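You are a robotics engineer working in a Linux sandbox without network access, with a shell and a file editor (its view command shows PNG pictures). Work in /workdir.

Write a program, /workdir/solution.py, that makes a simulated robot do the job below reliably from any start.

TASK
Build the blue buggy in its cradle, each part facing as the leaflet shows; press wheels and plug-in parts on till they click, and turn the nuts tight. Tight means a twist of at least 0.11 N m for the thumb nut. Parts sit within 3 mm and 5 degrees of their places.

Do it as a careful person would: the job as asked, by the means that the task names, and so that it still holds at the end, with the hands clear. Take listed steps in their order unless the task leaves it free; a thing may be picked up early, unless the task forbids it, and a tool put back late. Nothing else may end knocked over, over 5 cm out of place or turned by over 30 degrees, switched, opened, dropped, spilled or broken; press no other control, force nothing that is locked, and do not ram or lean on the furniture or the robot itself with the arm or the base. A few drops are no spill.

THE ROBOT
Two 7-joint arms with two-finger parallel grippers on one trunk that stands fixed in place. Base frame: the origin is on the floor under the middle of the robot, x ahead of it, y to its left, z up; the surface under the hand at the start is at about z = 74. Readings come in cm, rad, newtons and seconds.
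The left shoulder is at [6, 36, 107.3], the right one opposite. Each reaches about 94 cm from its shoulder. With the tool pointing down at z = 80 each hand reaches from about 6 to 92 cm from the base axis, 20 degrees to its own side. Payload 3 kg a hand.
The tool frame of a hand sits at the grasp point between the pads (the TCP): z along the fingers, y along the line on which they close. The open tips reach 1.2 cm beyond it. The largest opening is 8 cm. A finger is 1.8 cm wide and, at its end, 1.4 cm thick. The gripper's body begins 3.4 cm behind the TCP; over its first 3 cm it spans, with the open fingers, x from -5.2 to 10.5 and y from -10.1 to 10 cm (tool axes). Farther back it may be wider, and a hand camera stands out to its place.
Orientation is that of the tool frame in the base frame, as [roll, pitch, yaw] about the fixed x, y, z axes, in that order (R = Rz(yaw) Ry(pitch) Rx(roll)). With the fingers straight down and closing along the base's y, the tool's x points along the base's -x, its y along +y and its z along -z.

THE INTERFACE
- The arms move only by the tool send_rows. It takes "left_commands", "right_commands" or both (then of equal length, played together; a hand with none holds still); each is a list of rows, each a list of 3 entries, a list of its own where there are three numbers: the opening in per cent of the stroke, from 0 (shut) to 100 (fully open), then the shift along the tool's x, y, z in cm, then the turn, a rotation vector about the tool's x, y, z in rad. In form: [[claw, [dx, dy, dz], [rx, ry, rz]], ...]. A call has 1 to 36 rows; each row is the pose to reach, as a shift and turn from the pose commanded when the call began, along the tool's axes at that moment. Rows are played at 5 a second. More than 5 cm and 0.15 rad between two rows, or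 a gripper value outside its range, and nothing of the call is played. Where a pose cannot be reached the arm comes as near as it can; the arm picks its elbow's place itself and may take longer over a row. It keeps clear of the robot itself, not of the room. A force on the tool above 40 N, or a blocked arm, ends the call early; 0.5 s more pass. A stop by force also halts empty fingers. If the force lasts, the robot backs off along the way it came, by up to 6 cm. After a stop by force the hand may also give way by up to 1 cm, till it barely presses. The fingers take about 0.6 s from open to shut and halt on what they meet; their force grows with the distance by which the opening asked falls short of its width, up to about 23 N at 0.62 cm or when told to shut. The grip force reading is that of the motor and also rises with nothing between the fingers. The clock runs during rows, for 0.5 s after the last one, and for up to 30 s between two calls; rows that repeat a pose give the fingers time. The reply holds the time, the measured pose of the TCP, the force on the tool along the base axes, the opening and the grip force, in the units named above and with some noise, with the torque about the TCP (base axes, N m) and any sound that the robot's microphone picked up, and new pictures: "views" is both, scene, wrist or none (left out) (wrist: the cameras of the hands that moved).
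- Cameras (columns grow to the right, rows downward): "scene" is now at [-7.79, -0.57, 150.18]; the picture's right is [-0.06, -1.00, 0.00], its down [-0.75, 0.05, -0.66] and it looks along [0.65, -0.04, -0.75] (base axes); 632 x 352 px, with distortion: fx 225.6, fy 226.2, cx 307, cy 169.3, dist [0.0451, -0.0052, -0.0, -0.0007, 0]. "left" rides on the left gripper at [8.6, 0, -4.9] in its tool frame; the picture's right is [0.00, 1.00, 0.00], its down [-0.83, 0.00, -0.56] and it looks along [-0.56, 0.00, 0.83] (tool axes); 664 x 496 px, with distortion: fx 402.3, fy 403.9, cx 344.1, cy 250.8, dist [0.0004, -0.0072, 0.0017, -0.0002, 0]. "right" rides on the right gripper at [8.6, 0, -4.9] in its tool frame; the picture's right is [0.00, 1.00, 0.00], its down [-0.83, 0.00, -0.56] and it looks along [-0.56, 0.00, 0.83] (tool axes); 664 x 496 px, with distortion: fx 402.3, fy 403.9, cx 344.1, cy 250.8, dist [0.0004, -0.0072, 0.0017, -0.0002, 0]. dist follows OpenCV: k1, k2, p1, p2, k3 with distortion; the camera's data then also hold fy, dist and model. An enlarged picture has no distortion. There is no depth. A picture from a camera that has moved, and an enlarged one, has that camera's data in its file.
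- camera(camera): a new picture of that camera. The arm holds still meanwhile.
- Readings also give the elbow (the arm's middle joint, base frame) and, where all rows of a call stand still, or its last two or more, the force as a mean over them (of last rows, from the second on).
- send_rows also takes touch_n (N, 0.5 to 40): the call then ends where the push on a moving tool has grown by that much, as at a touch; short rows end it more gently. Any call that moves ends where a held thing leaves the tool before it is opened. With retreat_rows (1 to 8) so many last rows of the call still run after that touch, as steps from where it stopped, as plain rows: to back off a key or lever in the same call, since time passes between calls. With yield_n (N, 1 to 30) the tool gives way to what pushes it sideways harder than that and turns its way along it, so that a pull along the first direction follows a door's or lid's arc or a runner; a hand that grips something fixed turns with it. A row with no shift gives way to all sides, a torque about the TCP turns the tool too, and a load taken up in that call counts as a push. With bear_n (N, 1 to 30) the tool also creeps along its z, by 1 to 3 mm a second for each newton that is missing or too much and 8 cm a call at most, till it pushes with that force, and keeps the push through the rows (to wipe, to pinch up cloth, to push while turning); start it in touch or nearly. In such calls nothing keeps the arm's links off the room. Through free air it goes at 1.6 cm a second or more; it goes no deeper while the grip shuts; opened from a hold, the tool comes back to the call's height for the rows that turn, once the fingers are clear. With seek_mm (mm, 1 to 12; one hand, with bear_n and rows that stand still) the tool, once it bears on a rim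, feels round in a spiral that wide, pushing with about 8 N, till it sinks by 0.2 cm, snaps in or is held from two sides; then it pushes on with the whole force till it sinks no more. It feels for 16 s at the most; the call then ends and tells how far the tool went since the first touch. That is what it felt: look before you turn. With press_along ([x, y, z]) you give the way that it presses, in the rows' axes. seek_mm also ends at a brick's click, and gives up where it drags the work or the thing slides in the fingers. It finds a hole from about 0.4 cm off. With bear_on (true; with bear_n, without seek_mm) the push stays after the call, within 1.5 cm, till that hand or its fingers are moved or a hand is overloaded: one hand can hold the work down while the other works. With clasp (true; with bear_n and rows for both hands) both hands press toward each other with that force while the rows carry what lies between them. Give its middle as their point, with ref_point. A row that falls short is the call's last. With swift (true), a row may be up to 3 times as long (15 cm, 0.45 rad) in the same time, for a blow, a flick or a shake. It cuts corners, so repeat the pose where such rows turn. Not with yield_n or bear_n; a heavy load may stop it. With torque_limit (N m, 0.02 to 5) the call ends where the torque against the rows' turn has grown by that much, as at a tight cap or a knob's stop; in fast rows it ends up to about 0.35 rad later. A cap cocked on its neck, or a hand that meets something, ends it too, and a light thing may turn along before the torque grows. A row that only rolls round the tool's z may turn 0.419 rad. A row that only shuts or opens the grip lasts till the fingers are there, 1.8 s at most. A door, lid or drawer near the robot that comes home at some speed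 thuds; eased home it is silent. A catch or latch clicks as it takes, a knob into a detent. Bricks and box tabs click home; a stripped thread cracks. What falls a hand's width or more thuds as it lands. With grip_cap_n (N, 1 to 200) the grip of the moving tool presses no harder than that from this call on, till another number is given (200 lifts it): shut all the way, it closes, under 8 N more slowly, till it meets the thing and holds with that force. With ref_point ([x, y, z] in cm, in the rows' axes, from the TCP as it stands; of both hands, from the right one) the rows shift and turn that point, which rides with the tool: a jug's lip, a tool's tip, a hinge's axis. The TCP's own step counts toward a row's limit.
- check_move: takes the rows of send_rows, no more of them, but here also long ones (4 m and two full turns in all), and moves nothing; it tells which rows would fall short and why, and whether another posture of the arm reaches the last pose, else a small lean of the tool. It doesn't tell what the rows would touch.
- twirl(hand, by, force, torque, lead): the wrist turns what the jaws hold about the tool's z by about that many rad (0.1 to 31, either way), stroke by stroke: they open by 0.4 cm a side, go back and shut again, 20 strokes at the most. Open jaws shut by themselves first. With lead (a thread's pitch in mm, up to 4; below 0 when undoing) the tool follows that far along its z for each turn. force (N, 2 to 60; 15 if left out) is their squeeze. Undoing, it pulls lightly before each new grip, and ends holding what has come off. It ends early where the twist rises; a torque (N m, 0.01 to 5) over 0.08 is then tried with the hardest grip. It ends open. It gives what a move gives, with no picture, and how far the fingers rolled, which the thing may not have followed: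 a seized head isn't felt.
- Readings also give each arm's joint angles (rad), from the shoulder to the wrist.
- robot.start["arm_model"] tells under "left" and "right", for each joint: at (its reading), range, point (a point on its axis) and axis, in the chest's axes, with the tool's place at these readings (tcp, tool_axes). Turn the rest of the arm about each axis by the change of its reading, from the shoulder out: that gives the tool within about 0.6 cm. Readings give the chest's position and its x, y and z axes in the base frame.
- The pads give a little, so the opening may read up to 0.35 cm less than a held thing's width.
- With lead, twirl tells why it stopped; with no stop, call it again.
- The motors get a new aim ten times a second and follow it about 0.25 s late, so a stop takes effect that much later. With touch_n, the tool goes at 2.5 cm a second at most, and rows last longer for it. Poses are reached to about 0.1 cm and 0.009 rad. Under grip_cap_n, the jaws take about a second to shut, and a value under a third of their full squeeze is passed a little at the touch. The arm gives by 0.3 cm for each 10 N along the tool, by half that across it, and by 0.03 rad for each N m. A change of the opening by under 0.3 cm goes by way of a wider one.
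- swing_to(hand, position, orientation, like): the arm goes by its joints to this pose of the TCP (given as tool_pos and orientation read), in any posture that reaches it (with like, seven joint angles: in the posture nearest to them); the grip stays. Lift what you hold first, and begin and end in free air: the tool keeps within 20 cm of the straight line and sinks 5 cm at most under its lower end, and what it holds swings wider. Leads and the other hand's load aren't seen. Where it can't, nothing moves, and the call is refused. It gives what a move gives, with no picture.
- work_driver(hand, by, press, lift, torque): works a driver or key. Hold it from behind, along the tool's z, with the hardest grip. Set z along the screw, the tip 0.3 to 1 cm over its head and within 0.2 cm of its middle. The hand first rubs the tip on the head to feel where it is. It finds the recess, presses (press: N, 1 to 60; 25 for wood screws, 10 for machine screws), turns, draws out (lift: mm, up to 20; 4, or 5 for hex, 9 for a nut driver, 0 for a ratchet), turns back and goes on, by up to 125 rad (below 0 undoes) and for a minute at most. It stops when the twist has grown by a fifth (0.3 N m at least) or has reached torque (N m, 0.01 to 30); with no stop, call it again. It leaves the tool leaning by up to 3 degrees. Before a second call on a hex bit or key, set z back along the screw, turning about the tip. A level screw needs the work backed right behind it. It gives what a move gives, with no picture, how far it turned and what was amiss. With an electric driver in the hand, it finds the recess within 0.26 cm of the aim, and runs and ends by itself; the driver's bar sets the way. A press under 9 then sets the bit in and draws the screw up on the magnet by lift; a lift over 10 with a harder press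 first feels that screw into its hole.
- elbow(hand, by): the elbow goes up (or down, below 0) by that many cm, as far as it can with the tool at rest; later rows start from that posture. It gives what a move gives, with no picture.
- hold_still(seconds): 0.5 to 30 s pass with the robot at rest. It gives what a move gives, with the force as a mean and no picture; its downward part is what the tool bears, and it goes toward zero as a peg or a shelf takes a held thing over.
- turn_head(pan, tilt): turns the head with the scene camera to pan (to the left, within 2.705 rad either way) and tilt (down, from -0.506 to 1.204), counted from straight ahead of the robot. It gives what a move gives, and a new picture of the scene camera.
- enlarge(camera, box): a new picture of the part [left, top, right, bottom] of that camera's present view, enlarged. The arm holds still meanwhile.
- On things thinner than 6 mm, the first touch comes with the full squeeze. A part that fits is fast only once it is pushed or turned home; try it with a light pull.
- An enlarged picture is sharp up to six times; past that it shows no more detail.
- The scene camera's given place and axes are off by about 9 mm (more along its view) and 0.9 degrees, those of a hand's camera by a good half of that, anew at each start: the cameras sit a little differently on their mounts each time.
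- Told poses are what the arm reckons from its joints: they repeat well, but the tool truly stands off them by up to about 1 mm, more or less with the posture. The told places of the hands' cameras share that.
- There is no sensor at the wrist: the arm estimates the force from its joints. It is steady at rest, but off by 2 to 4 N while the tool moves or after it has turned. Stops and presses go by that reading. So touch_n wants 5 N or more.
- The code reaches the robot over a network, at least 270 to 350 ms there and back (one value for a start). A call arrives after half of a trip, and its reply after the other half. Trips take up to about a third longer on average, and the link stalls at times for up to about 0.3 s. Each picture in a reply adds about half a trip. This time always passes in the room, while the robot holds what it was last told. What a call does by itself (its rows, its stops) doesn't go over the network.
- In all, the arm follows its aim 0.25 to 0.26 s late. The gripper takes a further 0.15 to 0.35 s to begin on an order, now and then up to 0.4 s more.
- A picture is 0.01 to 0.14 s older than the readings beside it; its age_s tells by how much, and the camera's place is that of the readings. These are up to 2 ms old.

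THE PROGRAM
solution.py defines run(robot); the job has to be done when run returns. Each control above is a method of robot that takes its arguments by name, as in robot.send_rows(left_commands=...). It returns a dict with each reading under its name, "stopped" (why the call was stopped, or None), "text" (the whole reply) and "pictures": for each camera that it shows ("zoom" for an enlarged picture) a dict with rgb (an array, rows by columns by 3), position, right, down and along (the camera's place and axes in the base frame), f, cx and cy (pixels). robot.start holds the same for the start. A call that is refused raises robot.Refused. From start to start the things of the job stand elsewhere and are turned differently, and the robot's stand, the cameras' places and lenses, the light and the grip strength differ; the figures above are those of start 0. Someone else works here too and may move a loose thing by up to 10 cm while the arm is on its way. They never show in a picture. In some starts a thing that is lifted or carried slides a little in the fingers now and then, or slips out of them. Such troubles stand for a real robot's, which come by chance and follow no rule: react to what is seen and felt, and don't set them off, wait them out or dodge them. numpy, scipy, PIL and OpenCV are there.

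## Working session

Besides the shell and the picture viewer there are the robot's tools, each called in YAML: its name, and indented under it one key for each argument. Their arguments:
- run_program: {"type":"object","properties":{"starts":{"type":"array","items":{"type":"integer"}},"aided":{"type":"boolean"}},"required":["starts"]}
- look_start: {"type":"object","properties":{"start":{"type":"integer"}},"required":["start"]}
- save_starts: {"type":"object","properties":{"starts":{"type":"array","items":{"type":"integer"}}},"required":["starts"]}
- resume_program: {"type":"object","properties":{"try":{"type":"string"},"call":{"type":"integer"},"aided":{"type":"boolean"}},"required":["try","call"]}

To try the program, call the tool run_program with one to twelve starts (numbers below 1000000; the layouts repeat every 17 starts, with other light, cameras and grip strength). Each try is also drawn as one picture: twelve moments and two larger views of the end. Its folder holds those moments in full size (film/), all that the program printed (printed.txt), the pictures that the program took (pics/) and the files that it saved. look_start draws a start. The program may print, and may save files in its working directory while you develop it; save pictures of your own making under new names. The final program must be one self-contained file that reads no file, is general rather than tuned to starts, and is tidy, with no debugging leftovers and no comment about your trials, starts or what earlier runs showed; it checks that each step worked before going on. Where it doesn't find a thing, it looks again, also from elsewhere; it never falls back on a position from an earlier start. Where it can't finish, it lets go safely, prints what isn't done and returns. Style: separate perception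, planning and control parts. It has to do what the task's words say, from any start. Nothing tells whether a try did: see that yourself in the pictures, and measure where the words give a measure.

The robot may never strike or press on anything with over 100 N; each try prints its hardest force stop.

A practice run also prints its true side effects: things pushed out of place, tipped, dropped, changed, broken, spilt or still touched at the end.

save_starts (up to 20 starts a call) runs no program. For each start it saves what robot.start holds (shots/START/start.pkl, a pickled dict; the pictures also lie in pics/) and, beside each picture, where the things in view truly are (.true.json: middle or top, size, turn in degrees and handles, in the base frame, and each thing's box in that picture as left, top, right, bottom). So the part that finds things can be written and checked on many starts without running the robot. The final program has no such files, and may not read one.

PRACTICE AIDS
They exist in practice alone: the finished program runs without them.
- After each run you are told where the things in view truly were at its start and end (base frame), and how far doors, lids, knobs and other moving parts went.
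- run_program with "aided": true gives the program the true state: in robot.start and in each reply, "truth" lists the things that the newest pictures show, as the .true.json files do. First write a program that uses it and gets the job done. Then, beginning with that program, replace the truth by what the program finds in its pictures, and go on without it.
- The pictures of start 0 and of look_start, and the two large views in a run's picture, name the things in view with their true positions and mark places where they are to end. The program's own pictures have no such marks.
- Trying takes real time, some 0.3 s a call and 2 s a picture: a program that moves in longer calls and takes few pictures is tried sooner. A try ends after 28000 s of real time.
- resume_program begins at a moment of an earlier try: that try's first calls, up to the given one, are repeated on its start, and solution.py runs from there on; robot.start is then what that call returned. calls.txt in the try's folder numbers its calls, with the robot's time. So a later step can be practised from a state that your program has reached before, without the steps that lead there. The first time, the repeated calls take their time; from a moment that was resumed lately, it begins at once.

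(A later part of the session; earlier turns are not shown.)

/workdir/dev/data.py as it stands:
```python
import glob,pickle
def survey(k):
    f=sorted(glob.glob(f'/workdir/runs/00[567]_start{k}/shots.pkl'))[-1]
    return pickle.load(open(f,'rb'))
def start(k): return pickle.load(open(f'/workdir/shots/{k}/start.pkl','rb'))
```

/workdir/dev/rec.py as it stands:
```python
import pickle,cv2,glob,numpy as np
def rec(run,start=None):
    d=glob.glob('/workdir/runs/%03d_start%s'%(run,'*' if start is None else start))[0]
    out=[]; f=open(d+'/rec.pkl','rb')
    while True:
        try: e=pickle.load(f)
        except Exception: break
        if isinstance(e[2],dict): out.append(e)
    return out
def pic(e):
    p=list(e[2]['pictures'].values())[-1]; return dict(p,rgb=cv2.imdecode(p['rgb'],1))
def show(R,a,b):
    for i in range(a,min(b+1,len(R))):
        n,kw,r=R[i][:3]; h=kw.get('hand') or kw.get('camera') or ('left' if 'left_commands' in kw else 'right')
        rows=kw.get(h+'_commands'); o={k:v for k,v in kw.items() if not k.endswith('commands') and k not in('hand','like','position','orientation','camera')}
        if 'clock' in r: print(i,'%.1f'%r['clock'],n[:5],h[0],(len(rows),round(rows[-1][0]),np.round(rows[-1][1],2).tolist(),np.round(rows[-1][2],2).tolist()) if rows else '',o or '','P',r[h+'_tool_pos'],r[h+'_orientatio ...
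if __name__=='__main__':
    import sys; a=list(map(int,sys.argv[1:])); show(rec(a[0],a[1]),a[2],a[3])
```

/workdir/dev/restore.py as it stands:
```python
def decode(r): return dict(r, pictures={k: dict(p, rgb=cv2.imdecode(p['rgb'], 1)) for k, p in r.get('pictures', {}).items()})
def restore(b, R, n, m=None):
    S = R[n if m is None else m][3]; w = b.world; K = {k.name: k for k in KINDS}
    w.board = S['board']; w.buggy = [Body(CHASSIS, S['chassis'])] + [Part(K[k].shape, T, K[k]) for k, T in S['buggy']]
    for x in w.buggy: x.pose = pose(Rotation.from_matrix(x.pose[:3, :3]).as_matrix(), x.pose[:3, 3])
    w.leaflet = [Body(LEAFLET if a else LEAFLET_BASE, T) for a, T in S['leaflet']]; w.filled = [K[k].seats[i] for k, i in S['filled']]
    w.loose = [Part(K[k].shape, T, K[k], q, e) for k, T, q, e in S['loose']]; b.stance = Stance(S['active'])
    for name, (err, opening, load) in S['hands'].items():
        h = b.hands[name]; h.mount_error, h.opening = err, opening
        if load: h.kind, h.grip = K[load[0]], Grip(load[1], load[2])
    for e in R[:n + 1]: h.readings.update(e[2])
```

```bash
cd /workdir && sed -n 1440,1880p solution.py
```

```text
        return access

    def setting_down(self, hand, kind, holds=None, without=None, turned=np.eye(4), side=None, lift=0):
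        """Access to the freest spot on one side of the board, for a part that is to stand there, upright or turned."""
        spot, poses, costs = self.world.free_spot(kind.shape.radius, side or HANDS[hand], without) + lift * Z, [], []
        tilts = [0 * X] + [22.5 * DEG * axis for axis in (X, -X, Y, -Y) if kind.squat]
        others = [body for body in self.world.buggy + self.world.loose if body is not without]
        for tilt, spin in itertools.product(tilts, spins(12)):
            T = spin @ turn(tilt) @ turned @ shift(-kind.shape.middle)
            poses.append(shift(spot - Z * apply(T, kind.shape.skin)[:, 2].min()) @ T)
            crowding = 2 - room(poses[-1], np.insert(kind.shape.skin, 3, 0.3, 1), others, (-1, 2))
            costs.append(2 * np.linalg.norm(tilt) + crowding ** 2)
        return Access(self, hand, poses, holds or grips(kind), self.obstacles(without), costs)

    def way_down(self, hand, load, grip):
        """A stance in which a hand gets rid of its load: upright if it can, and from as low as it can."""
        hanging = replace(load, pose=pose((OVER @ inverse(grip.pose))[:3, :3]))
        turns = np.eye(4), lying(hanging), lying(load), hanging.pose
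        for lift, turned in itertools.product((0, 0.5, 1.2, 2.5), turns):
            stances = (self.setting_down(hand, load.kind, [grip], None, turned, side, lift).best(0) for side in SIDES)
            if stance := cheapest(stances):
                return stance
        return Stance()

    def carry(self, takes, leaves, active=None):
        """The best move in which one hand takes a part and leaves it."""
        queue, best = [], Move()
        for take, leave in itertools.product(takes, leaves):
            if take.hand == leave.hand:
                extras = np.array([grip.cost + 0.15 * (take.hand != active) for grip in take.holds])
                bounds = take.bounds + leave.bounds + extras
                queue += [(bounds[k], extras[k], k, take, leave) for k in np.flatnonzero(np.isfinite(bounds))]
        for bound, extra, k, take, leave in sorted(queue, key=lambda entry: entry[0]):
            if bound > 0.7 * best.cost - 0.2:
                break
            quicker, slower = sorted((leave, take), key=lambda access: access.costs.size)
            cost = extra + quicker.best(k).cost
            if cost + slower.bounds[k] < best.cost and cost + slower.best(k).cost < best.cost:
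                best = Move(take.part, take.best(k), leave.best(k), leave.seat, cost + slower.best(k).cost)
        return best

    def to_free_spot(self, takes, turned, side=None):
        """The best move by one of these ways of taking a part to a free spot, where it is left as turned(part) says."""
        return cheapest([Move()] + [
            self.carry([take], [self.setting_down(take.hand, take.part.kind, take.holds, take.part, turned(take.part), side)])
            for take in takes])

    def shifting(self, takes, turned, side=None):
        """Like to_free_spot, where the point is that the part gets to another place."""
        moves = filter(None, (self.to_free_spot([take], turned, side) for take in takes))
        return cheapest([Move()] + [move.dearer(7 * (apart(move.take.tool, move.leave.tool)[0] < 6)) for move in moves])

    def out_of_the_way(self, parts):
        """A move that brings one of these parts to a free spot, by whatever grip."""
        move = self.shifting(self.takings(parts), lying)
        if move.cost < self.EASY + 2:
            return move
        takes = self.takings(parts, makeshift=True)
        return cheapest([move, self.shifting(takes, lying)]) or self.shifting(takes, lambda part: pose(part.pose[:3, :3]))

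    def from_hand_to_hand(self, takes, leaves):
        """A move in which one hand takes a part and the other leaves it."""
        for take, leave in itertools.product(takes, leaves):
            if take.hand == leave.hand:
                continue
            firsts = [stance for stance in map(take.best, range(len(take.holds))) if stance.cost < 4]
            seconds = [stance for stance in map(leave.best, range(len(leave.holds) * bool(firsts))) if stance.cost < 4]
            twins = take.part.kind.twins
            pairs = [(a.cost + a.grip.cost + b.cost + b.grip.cost + 4 * facing[2, 2], a, b, facing)
                     for a, b in itertools.product(firsts, seconds)
                     for facing in inverse(a.grip.pose) @ twins[::max(1, len(twins) // 8)] @ b.grip.pose if facing[2, 2] < 0.05]
            for cost, a, b, facing in sorted(pairs, key=lambda pair: pair[0])[:8000]:
                giving = [Body(shape, np.eye(4)) for shape in (fingers(a.grip.width), fingers(a.grip.width + 1), PALM)]
                points = hand_points(b.grip.width, b.grip.width + 1.2)
                if all(room(facing @ shift(-back * Z), points, giving, (1.5, 2)) > 1.5 for back in (0, 2, 5)):
                    give, receive = self.meeting(a, b, facing)
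                    if give:
                        return Move(take.part, a, b, leave.seat, cost, give, receive)
        return Move()

    def meeting(self, take, leave, facing):
        """Stances in mid air at which the taker stands to the giver as facing says."""
        side, giver, taker = HANDS[take.hand], self.linkages[take.hand], self.linkages[leave.hand]
        place = shift((min(48, self.world.board[0, 3] + 3), 0, TABLE_HEIGHT + 31))
        tools = np.concatenate([place @ turn(-side * heading * Z) @ turn((np.pi / 2 + dip) * Y) @ spins(16)
                                for heading in np.radians([25, 50, 70, 90]) for dip in np.radians([4, 22, 45])])
        (first, a), (second, b) = self.postures(take.hand, tools), self.postures(leave.hand, tools @ facing)
        back = shift(-self.RUN_UP * Z)
        parting = giver.descend(tools @ back, first, quick=True)[1] & taker.descend(tools @ facing @ back, second, quick=True)[1]
        limbs = giver.limbs(first)[:, None] - taker.limbs(second)[:, :, None]
        costs = (a + b + np.where(parting, 0, np.inf) + 0.3 * np.maximum(0, 22 - np.linalg.norm(limbs, axis=-1).min((1, 2)))
                 + 5 * np.maximum(0, (tools @ facing)[:, :3, 2] * [-1, -side, 1]).sum(1)
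                 + tools[:, 2, 1] ** 4 + (tools @ facing)[:, 2, 1] ** 4)
        k = costs.argmin()
        return (Stance(take.hand, tools[k], first[k], costs[k], take.grip, take.grip.width + 1),
                Stance(leave.hand, tools[k] @ facing, second[k], costs[k], leave.grip, min(8, leave.grip.width + 1.2)))

    def stopover(self, part, turned, side, leaves):
        """What it would cost to stand a part on one side of the board, and to seat it from there."""
        kind = part.kind
        there = Part(kind.shape, shift(self.world.free_spot(kind.shape.radius, side) - Z * kind.shape.low[2]) @ turned, kind)
        crowding = self.setting_down(None, kind, None, part, turned, side).bounds.min()
        return self.carry(self.takings([there]), leaves).cost + crowding + 0.03 * np.linalg.norm(part.middle - there.middle)

    def onward(self, parts, seats, active=None):
        """The simplest move that brings one of these like parts to one of the seats, or nearer to that."""
        kind, takes = parts[0].kind, self.takings(parts)
        leaves = [self.seating(hand, kind, seat, parts[0] if len(parts) == 1 else None) for seat in seats for hand in HANDS]
        direct = self.carry(takes, leaves, active)
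        if direct.cost < self.EASY:
            return direct
        upright = kind.standing(seats[0])
        costs = {side: self.stopover(parts[0], upright, side, leaves) for side in SIDES}
        side = min(costs, key=costs.get)
        if costs[side] >= direct.cost - 2:
            return direct
        best = cheapest([direct, self.to_free_spot(takes, lambda part: upright, side)])
        if best.cost > self.EASY:
            spots = [self.setting_down(hand, kind, turned=upright) for hand in HANDS]
            best = cheapest([best, self.from_hand_to_hand(takes, leaves + spots)])
        if best.cost > self.EASY:
            best = cheapest([best, self.shifting(takes, lying, side).dearer(3)])
        return best

    def supposing(self, **changes):
        """A planner for a world that differs from the known one."""
        planner = copy.copy(self)
        planner.world = copy.copy(self.world)
        vars(planner.world).update(changes)
        return planner

    def clearing(self, parts, seats):
        """A move that takes away a loose part which keeps the hands from these parts or from their seats."""
        move = self.supposing(loose=[]).onward(parts[:1], seats) or self.supposing(loose=[]).out_of_the_way(parts[:1])
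        stances = [stance for stance in (move.take, move.leave) if stance]
        in_the_way = [part for part in self.world.loose if part is not move.part and any(
            room(stance.tool, hand_points(stance.grip.width, stance.opening), [part]) < 2 for stance in stances)]
        return self.supposing(reserved=[Body(PALM, stance.tool) for stance in stances]).out_of_the_way(in_the_way)

    def next_move(self, parts, seats, active=None):
        """What to do next for one kind of part. What is in the way or about to fall comes first."""
        kind = parts[0].kind
        urgent = self.world.perched() + self.world.hindrances(kind, seats)
        parts = [part for part in parts if part in urgent][:1] or parts
        return (self.out_of_the_way([part for part in urgent if part.kind is not kind]) or self.onward(parts, seats, active)
                or cheapest([self.clearing(parts, seats), self.out_of_the_way(parts).dearer(1 + len(self.tried))]))

    def viewpoint(self, hand, target, heading, elevation, distance, leeway=1.0):
        """A stance from which the hand's camera looks at a point about as asked, and sees it."""
        tools, costs = [], []
        for aside, up, back in itertools.product(np.arange(-6, 6) * 30 * DEG, (0, 12 * DEG, -10 * DEG), (0, 6)):
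            aim = turn((heading + aside) * Z) @ turn((np.pi / 2 + elevation + up) * Y) @ turn(np.pi / 2 * Z)
            tools.append(shift(target) @ aim @ shift(-(distance + back) * Z) @ inverse(CAMERA_MOUNT))
            costs.append((aside / leeway) ** 2 + 2 * abs(up) + back / 15)
        tools = np.array(tools)
        joints, strain = self.postures(hand, tools)
        others = [body for body in self.world.bodies() if body.distance(target[None])[0] > 0.4]
        sight = unit((tools @ CAMERA_MOUNT)[:, :3, 3] - target)
        costs = strain + costs + 2 * (first_hits(others, target, sight)[0] < distance)
        for k in np.argsort(costs)[:np.isfinite(costs).sum()]:
            if room(tools[k], hand_points(8, 8) + [0, 0, 0, 2.5], self.obstacles()) >= 1:
                return Stance(hand, tools[k], joints[k], costs[k])
        return Stance()

    def resting(self, hand):
        """A stance out of the other arm's way."""
        tools = np.array([shift((31, y * HANDS[hand], TABLE_HEIGHT + 44)) @ turn(np.pi * Y) for y in (47, 43, 39, 35, 31)])
        joints, costs = self.postures(hand, tools)
        free = Body(SURROUNDS, self.world.board).distance(tools[:, :3, 3])
        k = np.argmin(costs + 0.3 * np.arange(len(tools)) + np.maximum(0, 17 - free))
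        return Stance(hand, tools[k], joints[k], costs[k])

    def aloft(self, tool, points):
        """The tool pose, raised if need be till these points on the hand are well over the parts and the buggy."""
        points = apply(tool, points[:, :3])
        top = max(body.corners[:, 2].max() for body in self.world.buggy + self.world.loose)
        over_buggy = np.abs(points[:, :2] - self.world.chassis[:2, 3]).max(1) < 11
        return shift(Z * np.max(np.where(over_buggy, top + 2.5, self.world.board[2, 3] + 3.3) - points[:, 2], initial=0)) @ tool

    def eased(self, hand, tool, joints):
        """A stance at a tool pose, near the given posture. It leans away from the shoulder if the folded arm needs that."""
        linkage = self.linkages[hand]
        axis = unit(np.cross(Z, tool[:3, 3] - linkage.points[0]))
        tools = stirred(tool, 0 * Z, np.outer(np.radians(range(0, 40, 6)), np.r_[0, 0, 0, axis]))
        joints, reached = linkage.descend(tools, np.tile(joints, (len(tools), 1)), quick=True)
        k = reached.argmax()
        return Stance(hand, tools[k], joints[k], 0 if reached[k] else np.inf)

    def can_rise(self, hand, tool, joints):
        """Whether the arm can lift its hand from a pose till it is over everything."""
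        hover = self.eased(hand, above(tool, self.HOVER), joints).tool
        return bool(self.eased(hand, self.aloft(hover, hand_points(8, 8)), joints))

    def swings(self, hand, start, goal, points, obstacles):
        """Postures along the direct swing to a goal, or None if these points on the hand or the arm would not pass."""
        path = np.linspace(start, goal, 5 + 2 * int(np.abs(goal - start) @ [4, 4, 3, 3, 2, 2, 1.5]))
        tools, limb_room = self.linkages[hand].forward(path)[0], self.limb_room(hand, path)
        if limb_room.min() < min(7, limb_room[0] - 0.5, limb_room[-1] - 0.5):
            return None
        wide = points + [0, 0, 0, 1.7]
        least = min(1, *(room(tool, wide, obstacles) - 0.15 for tool in tools[[0, -1]]))
        if any(room(tool, wide, obstacles, (-1, 1)) < least for tool in tools[1:-1]):
            return None

        def legs(first, last):
            tips = tools[first:last + 1, :3, 3]
            line = np.linspace(tips[0], tips[-1], len(tips))
            if np.abs(tips - line).max() < 12 and tips[:, 2].min() > line[:, 2].min() - 3.5:
                return [path[last]]
            return legs(first, (first + last) // 2) + legs((first + last) // 2, last)

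        return legs(0, len(path) - 1)

    def route(self, hand, start, goal, points, others):
        """Postures by which an arm swings to a goal, by way of higher or nearer poses if need be, or None."""
        linkage, obstacles = self.linkages[hand], self.obstacles() + others
        if direct := self.swings(hand, start, goal, points, obstacles):
            return direct
        guesses = np.linspace(start, goal, 3)[[1, 0, 2]]
        ends = linkage.forward(guesses)[0]
        ends[0, :3, 3] = ends[1:, :3, 3].mean(0)
        hub = np.array([38, 15 * HANDS[hand], TABLE_HEIGHT + 32])
        detours = [shift(offset) @ tool for tool in ends
                   for offset in (6 * Z, (-12, 0, 4), (-8, 8, 4), (-8, -8, 4), *np.outer((0.3, 0.6, 1), hub - tool[:3, 3]))]
        vias, reached = linkage.descend(np.array(detours), np.repeat(guesses, len(detours) // 3, 0))
        lifted = linkage.descend(shift(15 * Z) @ ends[1:2], start[None], quick=True)[0]
        unvisited, routes = dict(enumerate([*vias[reached], *lifted])), [[start]]
        for route in routes:
            for key, via in list(unvisited.items()):
                if there := self.swings(hand, route[-1], via, points, obstacles):
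                    if onward := self.swings(hand, unvisited.pop(key), goal, points, obstacles):
                        return route[1:] + there + onward
                    routes.append(route + there)
        return None


def cheapest(options):
    return min(options, key=lambda option: option.cost)


def lying(part):
    """The turn of a part as it would lie flat, the same way up as now."""
    twin = max(part.kind.twins, key=lambda twin: np.abs((part.pose @ twin)[2, :3]).max())
    return pose(levelled(part.shape, part.pose @ twin)[:3, :3]) @ twin.T


# ======================================================================================
# Control
# ======================================================================================

class Trouble(Exception):
    """A step did not work, and may be tried again."""


class Refusal(Trouble):
    """The robot would not carry out a call."""


class Slip(Trouble):
    """A part has left the fingers, or has tipped over between them."""


class Stuck(Exception):
    """The job cannot go on."""


class Hand:
    """One arm's controls and readings in terms of poses, and what its fingers hold."""

    def __init__(self, robot, name, linkage, readings, sounds):
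        self.robot, self.name, self.linkage, self.readings, self.sounds = robot, name, linkage, readings, sounds
        self.opening, self.mount_error = 8.0, np.eye(4)
        self.kind = self.grip = None

    def call(self, control, **arguments):
        try:
            reply = getattr(self.robot, control)(**arguments)
        except self.robot.Refused as refusal:
            raise Refusal(f'{control} was refused: {refusal}') from None
        self.readings.update(reply)
        self.sounds.update((reply.get('heard') or '').split(', '))
        return reply

    @property
    def tool(self):
        axes = Rotation.from_euler('xyz', self.readings[self.name + '_orientation'])
        return pose(axes.as_matrix(), self.readings[self.name + '_tool_pos'])

    @property
    def joints(self):
        return np.array(self.readings[self.name + '_joint angles'])

    @property
    def gap(self):
        return self.readings[self.name + '_finger_gap']

    @property
    def force(self):
        return np.array(self.readings[self.name + '_force'])

    @property
    def load(self):
        return Part(self.kind.shape, self.tool @ inverse(self.grip.pose), self.kind)

    def holds(self, grip):
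        return -0.45 < self.gap - grip.width < 0.25

    def bodies(self):
        return [Body(fingers(round(self.gap, 1)), self.tool), Body(PALM, self.tool)] + ([self.load] if self.kind else [])

    def points(self):
        """Rows of a point on the hand or its load, and the room that it needs."""
        points = hand_points(round(self.gap, 1), round(self.gap, 1))
        return np.r_[points, np.insert(apply(inverse(self.grip.pose), self.kind.shape.skin), 3, 0.1, 1)] if self.kind else points

    def send(self, rows, **options):
        """Plays rows of opening (cm), shift and turn."""
        rows = [[float(100 * gap / 8), move.tolist(), spin.tolist()] for gap, move, spin in rows]
        return self.call('send_rows', **{self.name + '_commands': rows}, **options)

    def move(self, *legs, **options):
        """Goes in straight lines by legs of tool pose and cm per row."""
        rows, last = [], np.zeros(6)
        for target, pace in legs:
            step = step_between(np.eye(4), inverse(self.tool) @ target)
            count = int(max(np.linalg.norm((step - last)[:3]) / pace, np.linalg.norm((step - last)[3:]) / 0.12)) + 1
            rows += [(self.opening, row[:3], row[3:]) for row in np.linspace(last, step, min(count, 36 // len(legs)) + 1)[1:]]
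            last = step
        return self.send(rows, **options)

    def reach(self, *legs, within=0.3, **options):
        """Like move, through what should be free air."""
        stopped = self.move(*legs, **options)['stopped']
        distance, angle = apart(self.tool, legs[-1][0])
        if distance > within or angle > 0.05:
            raise Trouble(f'the {self.name} hand fell {distance:.1f} cm short ({stopped})')

    def seek(self, direction, force):
        """Presses along a direction, and feels round for the way in."""
        return self.send([(self.opening, 0 * Z, 0 * Z)] * 8, bear_n=force, seek_mm=4,
                         press_along=(direction @ self.tool[:3, :3]).tolist())

    def set_fingers(self, opening, **options):
        self.opening = min(8, opening)
        self.send([(self.opening, 0 * Z, 0 * Z)], **options)

    def close_on(self, kind, grip):
        self.set_fingers(0, grip_cap_n=200)
        if not self.holds(grip):
            raise Trouble(f'the fingers closed to {self.gap:.1f} cm on the {kind.name}')
        self.kind, self.grip = kind, grip

    def check_load(self):
        if self.kind and (self.gap < 0.3 or not self.holds(self.grip)):
            self.grip = replace(self.grip, width=round(self.gap, 1))
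            raise Slip(f'the {self.kind.name} slipped in the fingers')

    def release(self, opening):
        self.kind = self.grip = None
        self.set_fingers(opening)

    def swing(self, joints):
        tool = self.linkage.tool_at(joints)
        reply = self.call('swing_to', hand=self.name, position=tool[:3, 3].tolist(), like=joints.tolist(),
                          orientation=Rotation.from_matrix(tool[:3, :3]).as_euler('xyz').tolist())
        self.check_load()
        if apart(self.tool, tool)[0] > 1.5:
            raise Trouble(f'the {self.name} arm did not get there ({reply["stopped"]})')

    def look(self, others=(), at=None, radius=None):
        """A view from the hand's camera, enlarged round a point if one is given."""
        if at is None:
            picture = self.call('camera', camera=self.name)['pictures'][self.name]
        else:
            whole = self.robot.start['pictures'][self.name]
            size, local = np.array(whole['rgb'].shape[1::-1]), apply(inverse(self.tool @ CAMERA_MOUNT), at)
            half = size * np.clip(whole['f'] * radius / local[2] / size[1], 0.12, 0.5)
            centre = np.clip((whole['cx'], whole['cy']) + whole['f'] * local[:2] / local[2], half, size - half)
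            box = [int(v) for v in (*(centre - half), *(centre + half))]
            picture = self.call('enlarge', camera=self.name, box=box)['pictures']['zoom']
        return View(picture, self.mount_error, [self.bodies()[0], *others])

    def winding(self, tool, stroke):
        """Of a tool pose and its twin half a turn on, the one that leaves the wrist room for a stroke, and the roll to it."""
        sense = np.sign(self.linkage.axes[6] @ self.linkage.tool[:3, 2])
        back, ahead = np.sort(sense * (np.array([self.linkage.lowest[6], self.linkage.highest[6]]) - self.joints[6]))
        roll = rotvec_of(inverse(self.tool) @ tool)[2]
        wind = min((angle for angle in roll + np.pi * np.arange(-2, 3) if back + 0.1 < angle < ahead - stroke - 0.1), key=abs)
        return tool @ turn((wind - roll) * Z), wind

    def slips_round(self):
        """Whether the nut between the open fingers withstands all the twist that their squeeze can put on it.

        The pads then ride over its knurls, and the gap changes as they go round.
        """
        gaps, steps = [], (0, 0.2, 0.2, 0.2, 0.2)
        for angle in steps:
            self.send([(0, 0 * Z, angle * Z)])
            gaps.append(self.gap)
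        self.send(rolls(self.opening, 0, -sum(steps)))
        return min(gaps) > 1.5 and np.ptp(gaps[1:]) > 0.045


def rolls(gap, start, end):
    """Rows that roll the tool between two angles."""
    return [(gap, 0 * Z, angle * Z) for angle in np.linspace(start, end, int(abs(end - start) / 0.4) + 2)]


class Builder:
    """Carries out the steps of the leaflet, and checks each by sight, touch and sound."""

    # Where each hand's camera looks from: x and y (to its own side) of the aim, heading, elevation, distance.
    SURVEY = [(0, 30, 0, 62, 40), (0, 32, 60, 55, 36), (0, 4, 28, 45, 30), (-3, 4, 0, 70, 36),
              (0, 8, -80, 40, 30), (3, 0, -140, 62, 32), (2, 32, -120, 66, 40)]
    # The thread's pitch, and the tool's height over the deck while it turns a nut.
    NUT_PITCH, NUT_HOLD = 0.08, 1.7
    # With this squeeze (N) the pads slip round a nut at about 0.25 N m: twice what is asked, and too little to strip it.
    NUT_SQUEEZE = 24
    # In this grip (N) a part can follow its catch as it clicks.
    CLICK_SQUEEZE = 18

    def __init__(self, robot):
        self.world = World(find_chassis(View(robot.start['pictures']['scene'])))
        self.planner = Planner(robot.start, self.world)
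        readings, self.sounds = dict(robot.start), set()
        self.hands = {name: Hand(robot, name, self.planner.linkages[name], readings, self.sounds) for name in HANDS}
        self.stance = Stance()

    # ---- getting about

    def other(self, hand):
        return next(other for other in self.hands.values() if other is not hand)

    def eased(self, hand, tool):
        return self.planner.eased(hand.name, tool, hand.joints).tool

    def rise(self, hand):
        """Lifts a hand straight up till it is over everything on the table, or as far as the arm can."""
        top = self.planner.aloft(hand.tool, hand.points())
        height = top[2, 3] - hand.tool[2, 3]
        if height > 0.5:
```

```bash
cd /workdir && sed -n 1880,2299p solution.py
```

```text
        if height > 0.5:
            clear = self.eased(hand, above(hand.tool, min(height, 2.5)))
            stopped = hand.move((clear, 0.9), (self.eased(hand, self.planner.aloft(clear, hand.points())), 3.5))['stopped']
            hand.check_load()
            if stopped:
                raise Trouble(f'the {hand.name} hand did not come free ({stopped})')

    def travel(self, stance, tool=None):
        """Swings an arm into a stance's posture, with its hand at or over a tool pose."""
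        hand = self.hands[stance.hand]
        self.rise(hand)
        tool = self.planner.aloft(stance.tool if tool is None else tool, hand.points())
        goal = self.planner.eased(hand.name, tool, stance.joints)
        route = goal and self.planner.route(hand.name, hand.joints, goal.joints, hand.points(), self.other(hand).bodies())
        if not route:
            raise Trouble(f'the {hand.name} arm has no free way')
        while route:
            try:
                hand.swing(route[0])
                route.pop(0)
            except Refusal:
                if np.abs(route[0] - hand.joints).max() > 0.25:
                    route.insert(0, (hand.joints + route[0]) / 2)
                else:
                    hand.reach((hand.linkage.tool_at(route.pop(0)), 2), within=1)
        return hand

    def rest(self, hand):
        stance = self.planner.rests[hand.name]
        if apart(hand.tool, stance.tool)[0] > 2:
            self.travel(stance)

    def go(self, stance, tool=None):
        """Like travel, with the other arm put out of the way first."""
        if not stance:
            raise Trouble('no posture reaches there')
        self.rest(self.other(self.hands[stance.hand]))
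        self.stance = stance
        return self.travel(stance, tool)

    # ---- looking

    def look_from(self, stances, at=None, radius=None):
        """Views from those of the stances that can be reached."""
        views = []
        for stance in stances:
            try:
                hand = self.go(stance)
                if hand.opening < 8:
                    hand.set_fingers(8)
                views.append(hand.look((), at, radius))
            except Trouble:
                continue
        return views

    def sweep(self, name, veer=0):
        """Views of one hand's half of the table."""
        side, board = HANDS[name], self.world.board
        return self.look_from(
            self.planner.viewpoint(name, apply(board, (x, y * side, 0)), (heading + veer) * side * DEG,
                                   elevation * DEG, distance, 0.5)
            for x, y, heading, elevation, distance in self.SURVEY)

    def circle(self, point, count, elevation, distance, radius=None):
        """Views of a point from several sides, by the hand that has it easiest."""
        first = min((self.planner.viewpoint(name, point, 0, elevation, distance, 3) for name in HANDS),
                    key=lambda stance: stance.cost + 0.4 * (stance.hand != self.stance.hand))
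        if not first:
            return []
        along = (first.tool @ CAMERA_MOUNT)[:3, 2]
        headings = np.arctan2(along[1], along[0]) - HANDS[first.hand] * np.radians([90, -80][:count - 1])
        others = [self.planner.viewpoint(first.hand, point, heading, elevation, distance, 0.6) for heading in headings]
        return self.look_from([first, *others], point if radius else None, radius)

    def survey(self):
        """Finds the chassis, the cameras' true mounts, the board, the leaflet and the parts."""
        world = self.world
        for veer in 0, 25:
            views = {name: self.sweep(name, veer) for name in HANDS}
            everything = sum(views.values(), [])
            for view in everything:
                view.expect(world.fixtures()[:2])
            chassis, errors, counts = calibrate(search_level(CHASSIS, world.chassis, everything, (7, 7, 0.15)), views)
            world.board = world.buggy[0].pose = chassis
            if min(counts) >= 3:
                break
        else:
            raise Stuck('the chassis was not found')
        for hand in self.hands.values():
            hand.mount_error = errors[hand.name]
            for view in views[hand.name]:
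                view.pose, view.tints = view.told @ hand.mount_error, None
        world.find_board(everything)
        world.find_leaflet(everything)
        world.take_stock(everything)

    def review(self, views):
        if views:
            self.world.forget_absent(views)
            self.world.take_stock(views)

    def locate(self, kind, places):
        """Makes sure of the loose parts of a kind, after a look round places where things may have moved.

        While parts are missing, it looks over the whole table again, each time from elsewhere.
        """
        for k, place in enumerate(places):
            if all(np.linalg.norm((place - other)[:2]) > 10 for other in places[:k]):
                self.review(self.circle(np.r_[place[:2], TABLE_HEIGHT + 3], 3, 58 * DEG, 31))
        for veer, name in itertools.product((30, -30, 0), HANDS):
            for part in self.world.parts(kind):
                if not (part.examined or part.upright and part.quality > 0.7):
                    self.world.examine(part, self.circle(part.middle, 2, 50 * DEG, 23, part.shape.radius + 3))
            if self.world.parts(kind) and not (places and self.world.missing(kind)):
                return
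            self.review(self.sweep(name, veer))
        if not self.world.parts(kind):
            raise Stuck(f'no {kind.name} is in sight')

    def check_grip(self, hand, others=()):
        """Sees how the load sits in the fingers, and gives the view."""
        view = hand.look(others)
        hand.check_load()
        held = self.world.find_held(hand.load, hand.tool, view)
        if held.quality < World.POOR:
            raise Trouble(f'the {hand.kind.name} does not sit in the fingers as it should')
        hand.grip = replace(hand.grip, pose=inverse(held.pose) @ hand.tool)
        return view

    # ---- handling

    def take(self, part, stance):
        hover = self.planner.eased(stance.hand, above(stance.tool, Planner.HOVER), stance.joints).tool
        hand = self.go(stance, hover)
        hand.opening = stance.opening
        hand.reach((hover, 3), within=0.5)
        grip = inverse(part.pose) @ stance.tool
        if not self.world.confirm(part, hand.look()):
            raise Trouble(f'the {part.kind.name} does not lie as it did')
        tool = part.pose @ grip
        if room(tool, hand_points(stance.grip.width + 0.1, stance.opening), self.world.bodies(part)) < -0.5:
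            raise Trouble(f'the fingers have no room at the {part.kind.name}')
        hand.reach((self.eased(hand, above(tool, 3)), 1), (above(tool, 0.5), 0.5), (tool, 0.15), touch_n=8, within=0.2)
        hand.close_on(part.kind, stance.grip)
        self.world.loose.remove(part)
        self.rise(hand)

    def hand_over(self, give, receive):
        giver = self.travel(give)
        giver.reach((give.tool, 2))
        grip = inverse(giver.load.pose) @ receive.tool
        self.check_grip(giver)
        taker = self.other(giver)
        taker.set_fingers(receive.opening)
        tool = giver.load.pose @ grip
        if room(tool, hand_points(receive.grip.width, receive.opening), giver.bodies()[:2]) < 0:
            raise Trouble(f'the {giver.kind.name} has slid out of the other hand\'s reach')
        self.travel(receive, tool @ shift(-Planner.RUN_UP * Z))
        taker.reach((tool @ shift(-4 * Z), 1), (tool, 0.5), touch_n=8, within=0.2)
        taker.close_on(giver.kind, receive.grip)
        giver.release(give.opening)
        giver.reach((giver.tool @ shift(-Planner.RUN_UP * Z), 1.5), within=1)
        taker.check_load()

    def set_down(self, stance):
        """Puts a hand's load on the board, with allowance for how it has slid in the fingers."""
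        hand, tool = self.go(stance), stance.tool
        hand.reach((shift(2.5 * Z) @ tool, 2.5))
        hand.check_load()
        held = self.world.find_held(hand.load, hand.tool, hand.look())
        adjusted = nearest_twin(hand.kind, tool @ inverse(stance.grip.pose), held.pose) @ inverse(held.pose) @ hand.tool
        if held.quality > World.FAIR and room(adjusted, hand_points(stance.grip.width, stance.opening), self.world.bodies()) > 0:
            tool = adjusted
        hand.move((shift(0.8 * Z) @ tool, 0.5), (shift(-0.05 * Z) @ tool, 0.2), touch_n=9)
        self.world.loose.append(hand.load)
        hand.release(stance.opening)
        self.rise(hand)

    def aim(self, hand, seat):
        """The tool pose that seats the load, from one view of both the load and the buggy."""
        if not self.world.follow_buggy([self.check_grip(hand)], [hand.load]):
            raise Trouble('the buggy is not where it was')
        return nearest_twin(hand.kind, self.world.chassis @ seat, hand.load.pose) @ hand.grip.pose

    def line_up(self, hand, seat):
        """Brings the load to just before its seat, and gives the tool pose that seats it."""
        before = shift(self.world.outward(hand.kind, seat) * (hand.kind.travel + 0.6))
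        for _ in range(4):
            goal = self.aim(hand, seat)
            points = hand_points(hand.grip.width, hand.grip.width)
            if room(shift(hand.kind.thread * Z) @ goal, points, self.world.bodies()) < -0.5:
                raise Trouble(f'the {hand.kind.name} has slid too far in the fingers')
            distance, angle = apart(hand.tool, before @ goal)
            if distance < 0.3 and angle < 0.04:
                return goal
            hand.reach((shift(Z * min(distance, 2) / 2) @ before @ goal, 2), (before @ goal, 0.5))
        raise Trouble(f'the {hand.kind.name} does not stay still in the fingers')

    def press_unheld(self, hand, outward, goal):
        """Starts the load on its plug, presses it home with open fingertips and tells whether it clicked.

        This spares the part under it, which the catch would pull out if the grip held the load back.
        """
        started = shift(0.35 * outward) @ goal
        hand.move((started, 0.12), touch_n=9, grip_cap_n=self.CLICK_SQUEEZE)
        hand.check_load()
        if 'snap' not in self.sounds and (hand.tool - started)[:3, 3] @ outward < 0.17:
            hand.set_fingers(hand.grip.width + 0.4)
            hand.move((shift(-1.2 * outward) @ goal, 0.08), touch_n=11)
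            if 'snap' not in self.sounds:
                hand.set_fingers(0)
        return 'snap' in self.sounds

    def push_home(self, hand, seat, goal, harder):
        """Slides the load onto its seat, and tells whether it went all the way, with a click if it should."""
        kind = hand.kind
        outward = self.world.outward(kind, seat)
        beyond, force, squeeze = (0.45, 11, self.CLICK_SQUEEZE + 3 * harder) if kind.joint == 'clicks' else (0.15, 7, 200)
        beyond, force = beyond + 0.1 * harder, force + 2 * harder
        legs = (kind.travel + 0.45, 0.15), (kind.thread + 0.2, 0.12 + kind.travel / 15), (kind.thread - beyond, 0.08)

        def home():
            hand.check_load()
            if kind.joint == 'clicks':
                return 'snap' in self.sounds
            return (hand.tool[:3, 3] - goal[:3, 3]) @ outward < kind.thread + 0.17

        self.sounds.discard('snap')
        if hand.grip.width == kind.ledge and self.press_unheld(hand, outward, goal):
            return True
        hand.move(*((shift(outward * height) @ goal, pace) for height, pace in legs), touch_n=force, grip_cap_n=squeeze)
        if not home():
            hand.seek(-outward, force)
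        return home()

    def screw_down(self, hand, seat, nut):
        """Runs a nut down its thread, and tells whether it is tight.

        It goes by quarter turns, in which the fingers stay fore and aft of the nut and so clear of the sockets.
        """
        stroke, deck = np.pi / 2, (self.world.chassis @ seat)[2, 3]
        hold, wind = hand.winding(pose(self.world.chassis[:3, :3], (*nut.pose[:2, 3], deck + self.NUT_HOLD))
                                  @ OVER @ turn(stroke / 2 * Z), stroke)
        hand.opening = opening = 2.7
        hand.reach((shift(0.7 * Z) @ hold @ turn(-wind * Z), 0.5))
        hand.send(rolls(opening, 0, wind))
        hand.reach((hold, 0.5))
        turns_left = min(nut.pose[2, 3] - deck + 0.15, nut.kind.thread) / self.NUT_PITCH + 0.5
        while turns_left > -3:
            hand.send(3 * (rolls(0, 0, stroke) + rolls(opening, stroke, 0)), grip_cap_n=self.NUT_SQUEEZE)
            if hand.gap < opening - 0.2 or apart(hand.tool, hold)[1] > 0.1:
                hand.set_fingers(opening)
                return False
            turns_left -= 0.75
            if turns_left <= 0 and hand.slips_round():
                return True
        return False

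    def inspect(self, hand, kind, seat):
        """Lifts the open hand off a seat. Gives the part that is seen there, and whether it sits true."""
        free = shift(self.world.outward(kind, seat) * [1.5, 1.5, 0]) @ hand.tool
        hand.move((free, 0.5), (above(free, 2), 0.7), (above(free, Planner.HOVER), 2))
        views = [hand.look()]
        for second_look in False, True:
            if second_look:
                views = self.circle(part.middle, 2, 45 * DEG, 23, 8) or views
            if not self.world.follow_buggy(views, [Body(kind.shape, self.world.chassis @ seat)]) and second_look:
                raise Stuck('the buggy has left its cradle')
            part = self.world.find_seated(kind, seat, views)
            distance, angle = mismatch(kind, part.pose, self.world.chassis @ seat)
            if part.quality > 0.4 and distance < 0.24 and angle < 4 * DEG:
                return part, True
        return part, False

    def tighten(self, stance, seat):
        """Screws down the nut that a hand has set on its post. Gives the nut as it is seen, and whether it has stayed on."""
        hand, part = self.hands[stance.hand], self.hands[stance.hand].load
        hand.release(stance.opening)
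        self.world.follow_buggy([hand.look()], [part])
        astray = ((self.world.chassis @ seat)[:3, 3] - part.pose[:3, 3]) * [1, 1, 0]
        if np.linalg.norm(astray) > 0.2:
            part.pose = shift(astray) @ part.pose
        for attempt in range(3):
            try:
                if attempt:
                    self.go(stance, shift(2 * Z) @ stance.tool)
                tight = self.screw_down(hand, seat, part)
            except Trouble as trouble:
                print(f'Setback: {trouble}.')
                tight = False
            part, seated = self.inspect(hand, part.kind, seat)
            offset = apply(inverse(self.world.chassis @ seat), part.middle)
            if tight and seated:
                return part, True
            if not tight and (part.quality < 0.4 or np.hypot(*offset[:2]) > 0.3):
                return part, False
        if not seated:
            raise Stuck('a nut does not go down its thread')
        print('A nut is down on the deck, but its twist was not felt.')
        return part, True

    def fit(self, stance, seat):
        """Puts a hand's load on a seat. If it then does not sit there, it counts as loose again."""
        kind = self.hands[stance.hand].kind
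        outward = self.world.outward(kind, seat)
        hand = self.go(stance, shift(outward * (kind.travel + 0.6) + 2 * Z) @ stance.tool)
        for attempt in range(4):
            goal = self.line_up(hand, seat)
            if self.push_home(hand, seat, goal, min(attempt, 2)):
                break
            hand.reach((shift(outward * (kind.travel + 0.6)) @ goal, 0.5), within=1)
        else:
            raise Trouble(f'the {kind.name} does not go home')
        if kind.joint == 'screws':
            part, seated = self.tighten(stance, seat)
        else:
            hand.release(stance.opening)
            part, seated = self.inspect(hand, kind, seat)
        if not seated and kind.joint == 'clicks':
            print(f'The {kind.name} clicked, but was not seen to sit true.')
        elif not seated:
            self.world.loose.append(replace(part, quality=0))
            raise Trouble(f'the {kind.name} does not sit in its place')
        self.world.fill(kind, seat)

    def press_again(self, part):
        """Pinches a part that is on the buggy, and presses it home."""
        stance = self.planner.hold_on(part)
        outward = self.world.outward(part.kind, inverse(self.world.chassis) @ part.pose)
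        hand = self.go(stance, above(stance.tool, Planner.HOVER))
        hand.set_fingers(stance.opening)
        hand.reach((above(stance.tool, 3), 2), (stance.tool, 0.5), touch_n=8)
        hand.set_fingers(0, grip_cap_n=self.CLICK_SQUEEZE)
        hand.move((shift(-0.45 * outward) @ stance.tool, 0.08), touch_n=11)
        hand.release(stance.opening)
        self.inspect(hand, part.kind, inverse(self.world.chassis) @ part.pose)

    def mend(self):
        """After a pop, presses the parts that had clicked till the loose one clicks again. The last but one is likeliest."""
        print('Setback: something popped loose.')
        parts = [part for part in self.world.buggy[:0:-1] if part.kind.joint == 'clicks']
        for part in 2 * (parts[1::-1] + parts[2:]):
            self.sounds.clear()
            try:
                self.press_again(part)
            except Trouble:
                self.let_go()
            if 'snap' in self.sounds and 'pop' not in self.sounds:
                return
        print('What popped loose was not heard to click again.')

    def let_go(self):
        """Frees both hands without dropping anything, and lifts them clear."""
        for hand in sorted(self.hands.values(), key=lambda hand: bool(hand.kind)):
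            if hand.kind and hand.gap > 0.3:
                self.set_down(self.planner.way_down(hand.name, hand.load, hand.grip))
            elif hand.kind or hand.opening < hand.gap - 0.2:
                hand.release(hand.gap + 0.8)
            self.rise(hand)

    # ---- the job

    def carry_out(self, move):
        self.take(move.part, move.take)
        if move.give:
            self.hand_over(move.give, move.receive)
        if move.seat is None:
            self.set_down(move.leave)
            self.planner.tried.append(move.leave)
        else:
            self.fit(move.leave, move.seat)

    def install(self, kind):
        """Fills all seats of a kind. After any trouble it frees the hands, looks round and plans anew."""
        world, places = self.world, []
        for _ in range(8 + 3 * len(kind.seats)):
            move = Move()
            try:
                self.let_go()
                self.locate(kind, places)
                places = []
                move = self.planner.next_move(world.parts(kind), world.open_seats(kind), self.stance.hand)
                if not move:
                    raise Trouble(f'no hand can get at the {kind.name}')
                self.carry_out(move)
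            except (Trouble, ValueError) as trouble:
                print(f'Setback: {trouble}.')
                for part in [move.part] if move else world.parts(kind):
                    part.examined, part.quality = False, 0
                    places.append(part.middle)
                places += [hand.tool[:3, 3] for hand in self.hands.values() if hand.kind]
                if not isinstance(trouble, Slip):
                    self.planner.tried.append(self.stance)
            if not world.open_seats(kind):
                return
        raise Stuck(f'the {kind.name} takes too many tries')

    def build(self):
        self.survey()
        for kind in KINDS:
            self.planner.tried = []
            self.install(kind)
            if 'pop' in self.sounds:
                self.mend()

    def withdraw(self):
        self.let_go()
        for hand in sorted(self.hands.values(), key=lambda hand: hand.name != self.stance.hand):
            self.rest(hand)


def run(robot):
    builder = Builder(robot)
    for step in builder.build, builder.withdraw:
        try:
            step()
        except Exception as trouble:
            print(f'Stopped: {trouble}.')
    left = [f'{len(seats)} x {kind.name}' for kind in KINDS if (seats := builder.world.open_seats(kind))]
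    print(f'Not fitted: {", ".join(left)}.' if left else 'The buggy is built.')
```

```bash
cd /workdir && cat dev/lib.py | head -80; cat dev/resume_head.py; ls runs | tail -45; grep -n "def find_chassis" -A22 solution.py
```

```text
import sys,pickle,time,os,glob
os.environ['OMP_NUM_THREADS']=os.environ['OPENBLAS_NUM_THREADS']='1'
sys.path.insert(0,'/workdir/dev')
for f in sorted(glob.glob('/workdir/src/*.py')): exec(compile(open(f).read(),f,'exec'))
from mont import mont
from data import survey as survey_data, start as start_data
np.set_printoptions(suppress=True,precision=2,linewidth=200); cv2.setNumThreads(1)
K={k.name:k for k in KINDS}
def rpy(T): return Rotation.from_matrix(T[:3,:3]).as_euler('xyz',degrees=True).round(1)
def mkview(p,err=np.eye(4)): return View(p,err,[Body(fingers(round(p['gap'],1)),p['tool'])] if 'tool' in p else [])
def draw(v,bodies,others=(),scale=1,crop=None,gamma=0.7,size=None):
    im=(255*(v.rgb[:,:,::-1]/255.)**gamma).astype(np.uint8); off=np.zeros(2)
    if size:
        c=v.project(bodies[0].middle); r=v.focal/v.local(bodies[0].middle)[2]*(bodies[0].shape.radius+(crop or 0.5)); scale=size/2/r; off=c-r
        im=cv2.warpAffine(im,np.array([[scale,0,-off[0]*scale],[0,scale,-off[1]*scale]]),(size,size),flags=cv2.INTER_CUBIC)
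    else: im=cv2.warpAffine(im,np.array([[scale,0,0],[0,scale,0.]]),(int(im.shape[1]*scale),int(im.shape[0]*scale)),flags=cv2.INTER_CUBIC)
    for b in bodies:
        for p in (v.project(outline(b,v,[o for o in [*bodies,*others] if o is not b])[0])-off)*scale: cv2.circle(im,tuple((p*16).round().astype(int)),10,(255,0,255),-1,cv2.LINE_AA,4)
    return np.ascontiguousarray(im[::-1,::-1])
def paint_stats(pairs):
    "pairs: (view, bodies)"
    D={}
    for v,bodies in pairs:
        v.tints=None; v.expect(bodies)
        g=np.stack(np.meshgrid(np.arange(0,v.size[0],2),np.arange(0,v.size[1],2)),-1); rays=unit(np.insert((g-v.centre)/v.focal,2,1,-1))@v.pose[:3,:3].T
        d,p=first_hits(bodies,v.eye,rays.reshape(-1,3)); p[first_hits(v.hand,v.eye,rays.reshape(-1,3))[0]<d]=-1; p=p.reshape(g.shape[:2])
        for i,n in enumerate(PAINT_NAMES):
            m=cv2.erode(np.uint8(p==i),None)>0; t=v.tints[::2,::2][m]
            if len(t): D.setdefault(n,[]).append(t[np.random.randint(len(t),size=min(len(t),150))])
    for n in D:
        t=np.array([k[i] for k,i in zip(TINT_TICKS,np.unravel_index(np.concatenate(D[n]),[len(k) for k in TINT_TICKS]))]).T; t+=(np.random.rand(*t.shape)-.5)*[.1,.02,.02]
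        m=np.median(t,0); h=unit(m[1:]+0.01); q=lambda x:np.percentile(x,[3,16,50,84,97]).round(3)
        print(f'{n:7s}',len(t),'L',q(t[:,0]),'ab %.3f %.3f'%tuple(m[1:]),'rad',q((t[:,1:]-m[1:])@h)*100,'tan',q((t[:,1:]-m[1:])@[h[1],-h[0]])*100)
NAMES={'drive motor':'motor','buggy battery':'battery','deck spacer':'spacer','upper deck':'deck','drive wheel':'wheel','thumb nut':'nut','computer board':'computer','driver board':'driver','range finder':'sensor','light bar':'strip'}
def truths(shots):
    T={}
    for p in shots:
        for t in p.get('read',{}).get('truth',[]): T[(t['name'],tuple(np.round(t['centre'],0)))]=t
    return [dict(t,kind=NAMES[t['name']]) for t in T.values()]
def versus(part,T):
    c=[t for t in T if t['kind']==part.kind.name]; tilt=np.arccos(np.clip(part.pose[2,2],-1,1))/DEG
    s='%-8s %s tilt %3.0f yaw %4.0f q %.2f (%.2f %.2f)'%(part.kind.name,part.middle.round(1),tilt,rpy(part.pose)[2],part.quality,*getattr(part,'why',(0,0)))
    if not c: return s,0,0
    t=min(c,key=lambda t:np.linalg.norm(t['centre']-part.middle)); d=np.linalg.norm(t['centre']-part.middle); tt=t.get('tilt',0)
    z=part.skin[:,2]; dz=np.abs([z.min(),z.max()]-np.array(t['foot_top_z'])).max() if 'foot_top_z' in t else 0
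    return s+' | d %.2f dz %.2f tilt %s'%(d,dz,tt),d,dz
from rec import rec,pic,show
exec(open('/workdir/dev/restore.py').read())
class Fake:
    class Refused(Exception): pass
    def __init__(s,R): s.start=decode(R[0][2])
def state(R,n):
    "the Builder as it was when call n had just returned"
    global find_chassis
    f=find_chassis; find_chassis=lambda v:R[1][3]['chassis']; b=Builder(Fake(R)); find_chassis=f
    restore(b,R,n); return b
def view(b,R,n):
    h=b.hands[R[n][1]['camera']]; return View(pic(R[n]),h.mount_error,[state(R,n).hands[h.name].bodies()[0]])
def truth(R,n,name): return [(np.round(t['centre'],1).tolist(),t.get('yaw'),t.get('tilt')) for t in R[n][2].get('truth',[]) if NAMES.get(t['name'])==name]

import sys; sys.path.insert(0,'/workdir/dev')
from rec import rec
K={k.name:k for k in KINDS}
exec(open('/workdir/dev/restore.py').read())
def resumed(robot,run,k,n,m=None):
    global find_chassis
    R=rec(run,k); live=robot.start; robot.start=decode(R[0][2]); find_chassis=lambda v:R[1][3]['chassis']; b=Builder(robot); restore(b,R,n,m)
    b.hands['left'].readings.update(live); return b,R[n+1][1]
042_start203
042_start204
042_start205
042_start206
042_start207
042_start208
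042_start210
042_start211
042_start212
043_start205
043_start206
043_start209
043_start213
043_start214
043_start215
043_start216
043_start217
043_start218
043_start223
044_start307
044_start308
044_start309
044_start310
044_start311
044_start314
044_start315
044_start316
044_start319
044_start322
045_start202
045_start212
045_start216
045_start217
046_start202
046_start217
047_start323
047_start325
047_start329
047_start330
047_start331
047_start334
047_start335
047_start337
047_start338
047_start339
919:def find_chassis(view):
920-    """The rough pose of the chassis in a picture of the whole table."""
921-    ahead = shift((50, 0, TABLE_HEIGHT - TABLE_LEVEL))
922-    view.expect([Body(TABLE, ahead), Body(BOARD, ahead)])
923-    view.expect([Body(TABLE, ahead)])
924-    board = search_level(BOARD, ahead, [view], (18, 22, 0.2))
925-    view.expect([Body(TABLE, board), Body(BOARD, board)])
926-    return search_level(CHASSIS, shift(board[:3, 3]), [view], (5, 5, 0.05))
927-
928-
929-def nearest_twin(kind, T, other):
930-    """Among the poses that are the same as T for this kind of part, the one nearest to another."""
931-    twins = T @ kind.twins
932-    twin = twins[np.einsum('nij,ij->n', twins[:, :3, :3], other[:3, :3]).argmax()]
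933-    if len(twins) < len(ROUND):
934-        return twin
935-    return nudged(other, np.r_[twin[:3, 3] - other[:3, 3], aligning(other[:3, 2], twin[:3, 2])])
936-
937-
938-def mismatch(kind, a, b):
939-    """The distance and the angle between two poses of a part, whatever its symmetry."""
940-    middle = shift(kind.shape.middle)
941-    return apart(nearest_twin(kind, a, b) @ middle, b @ middle)
```

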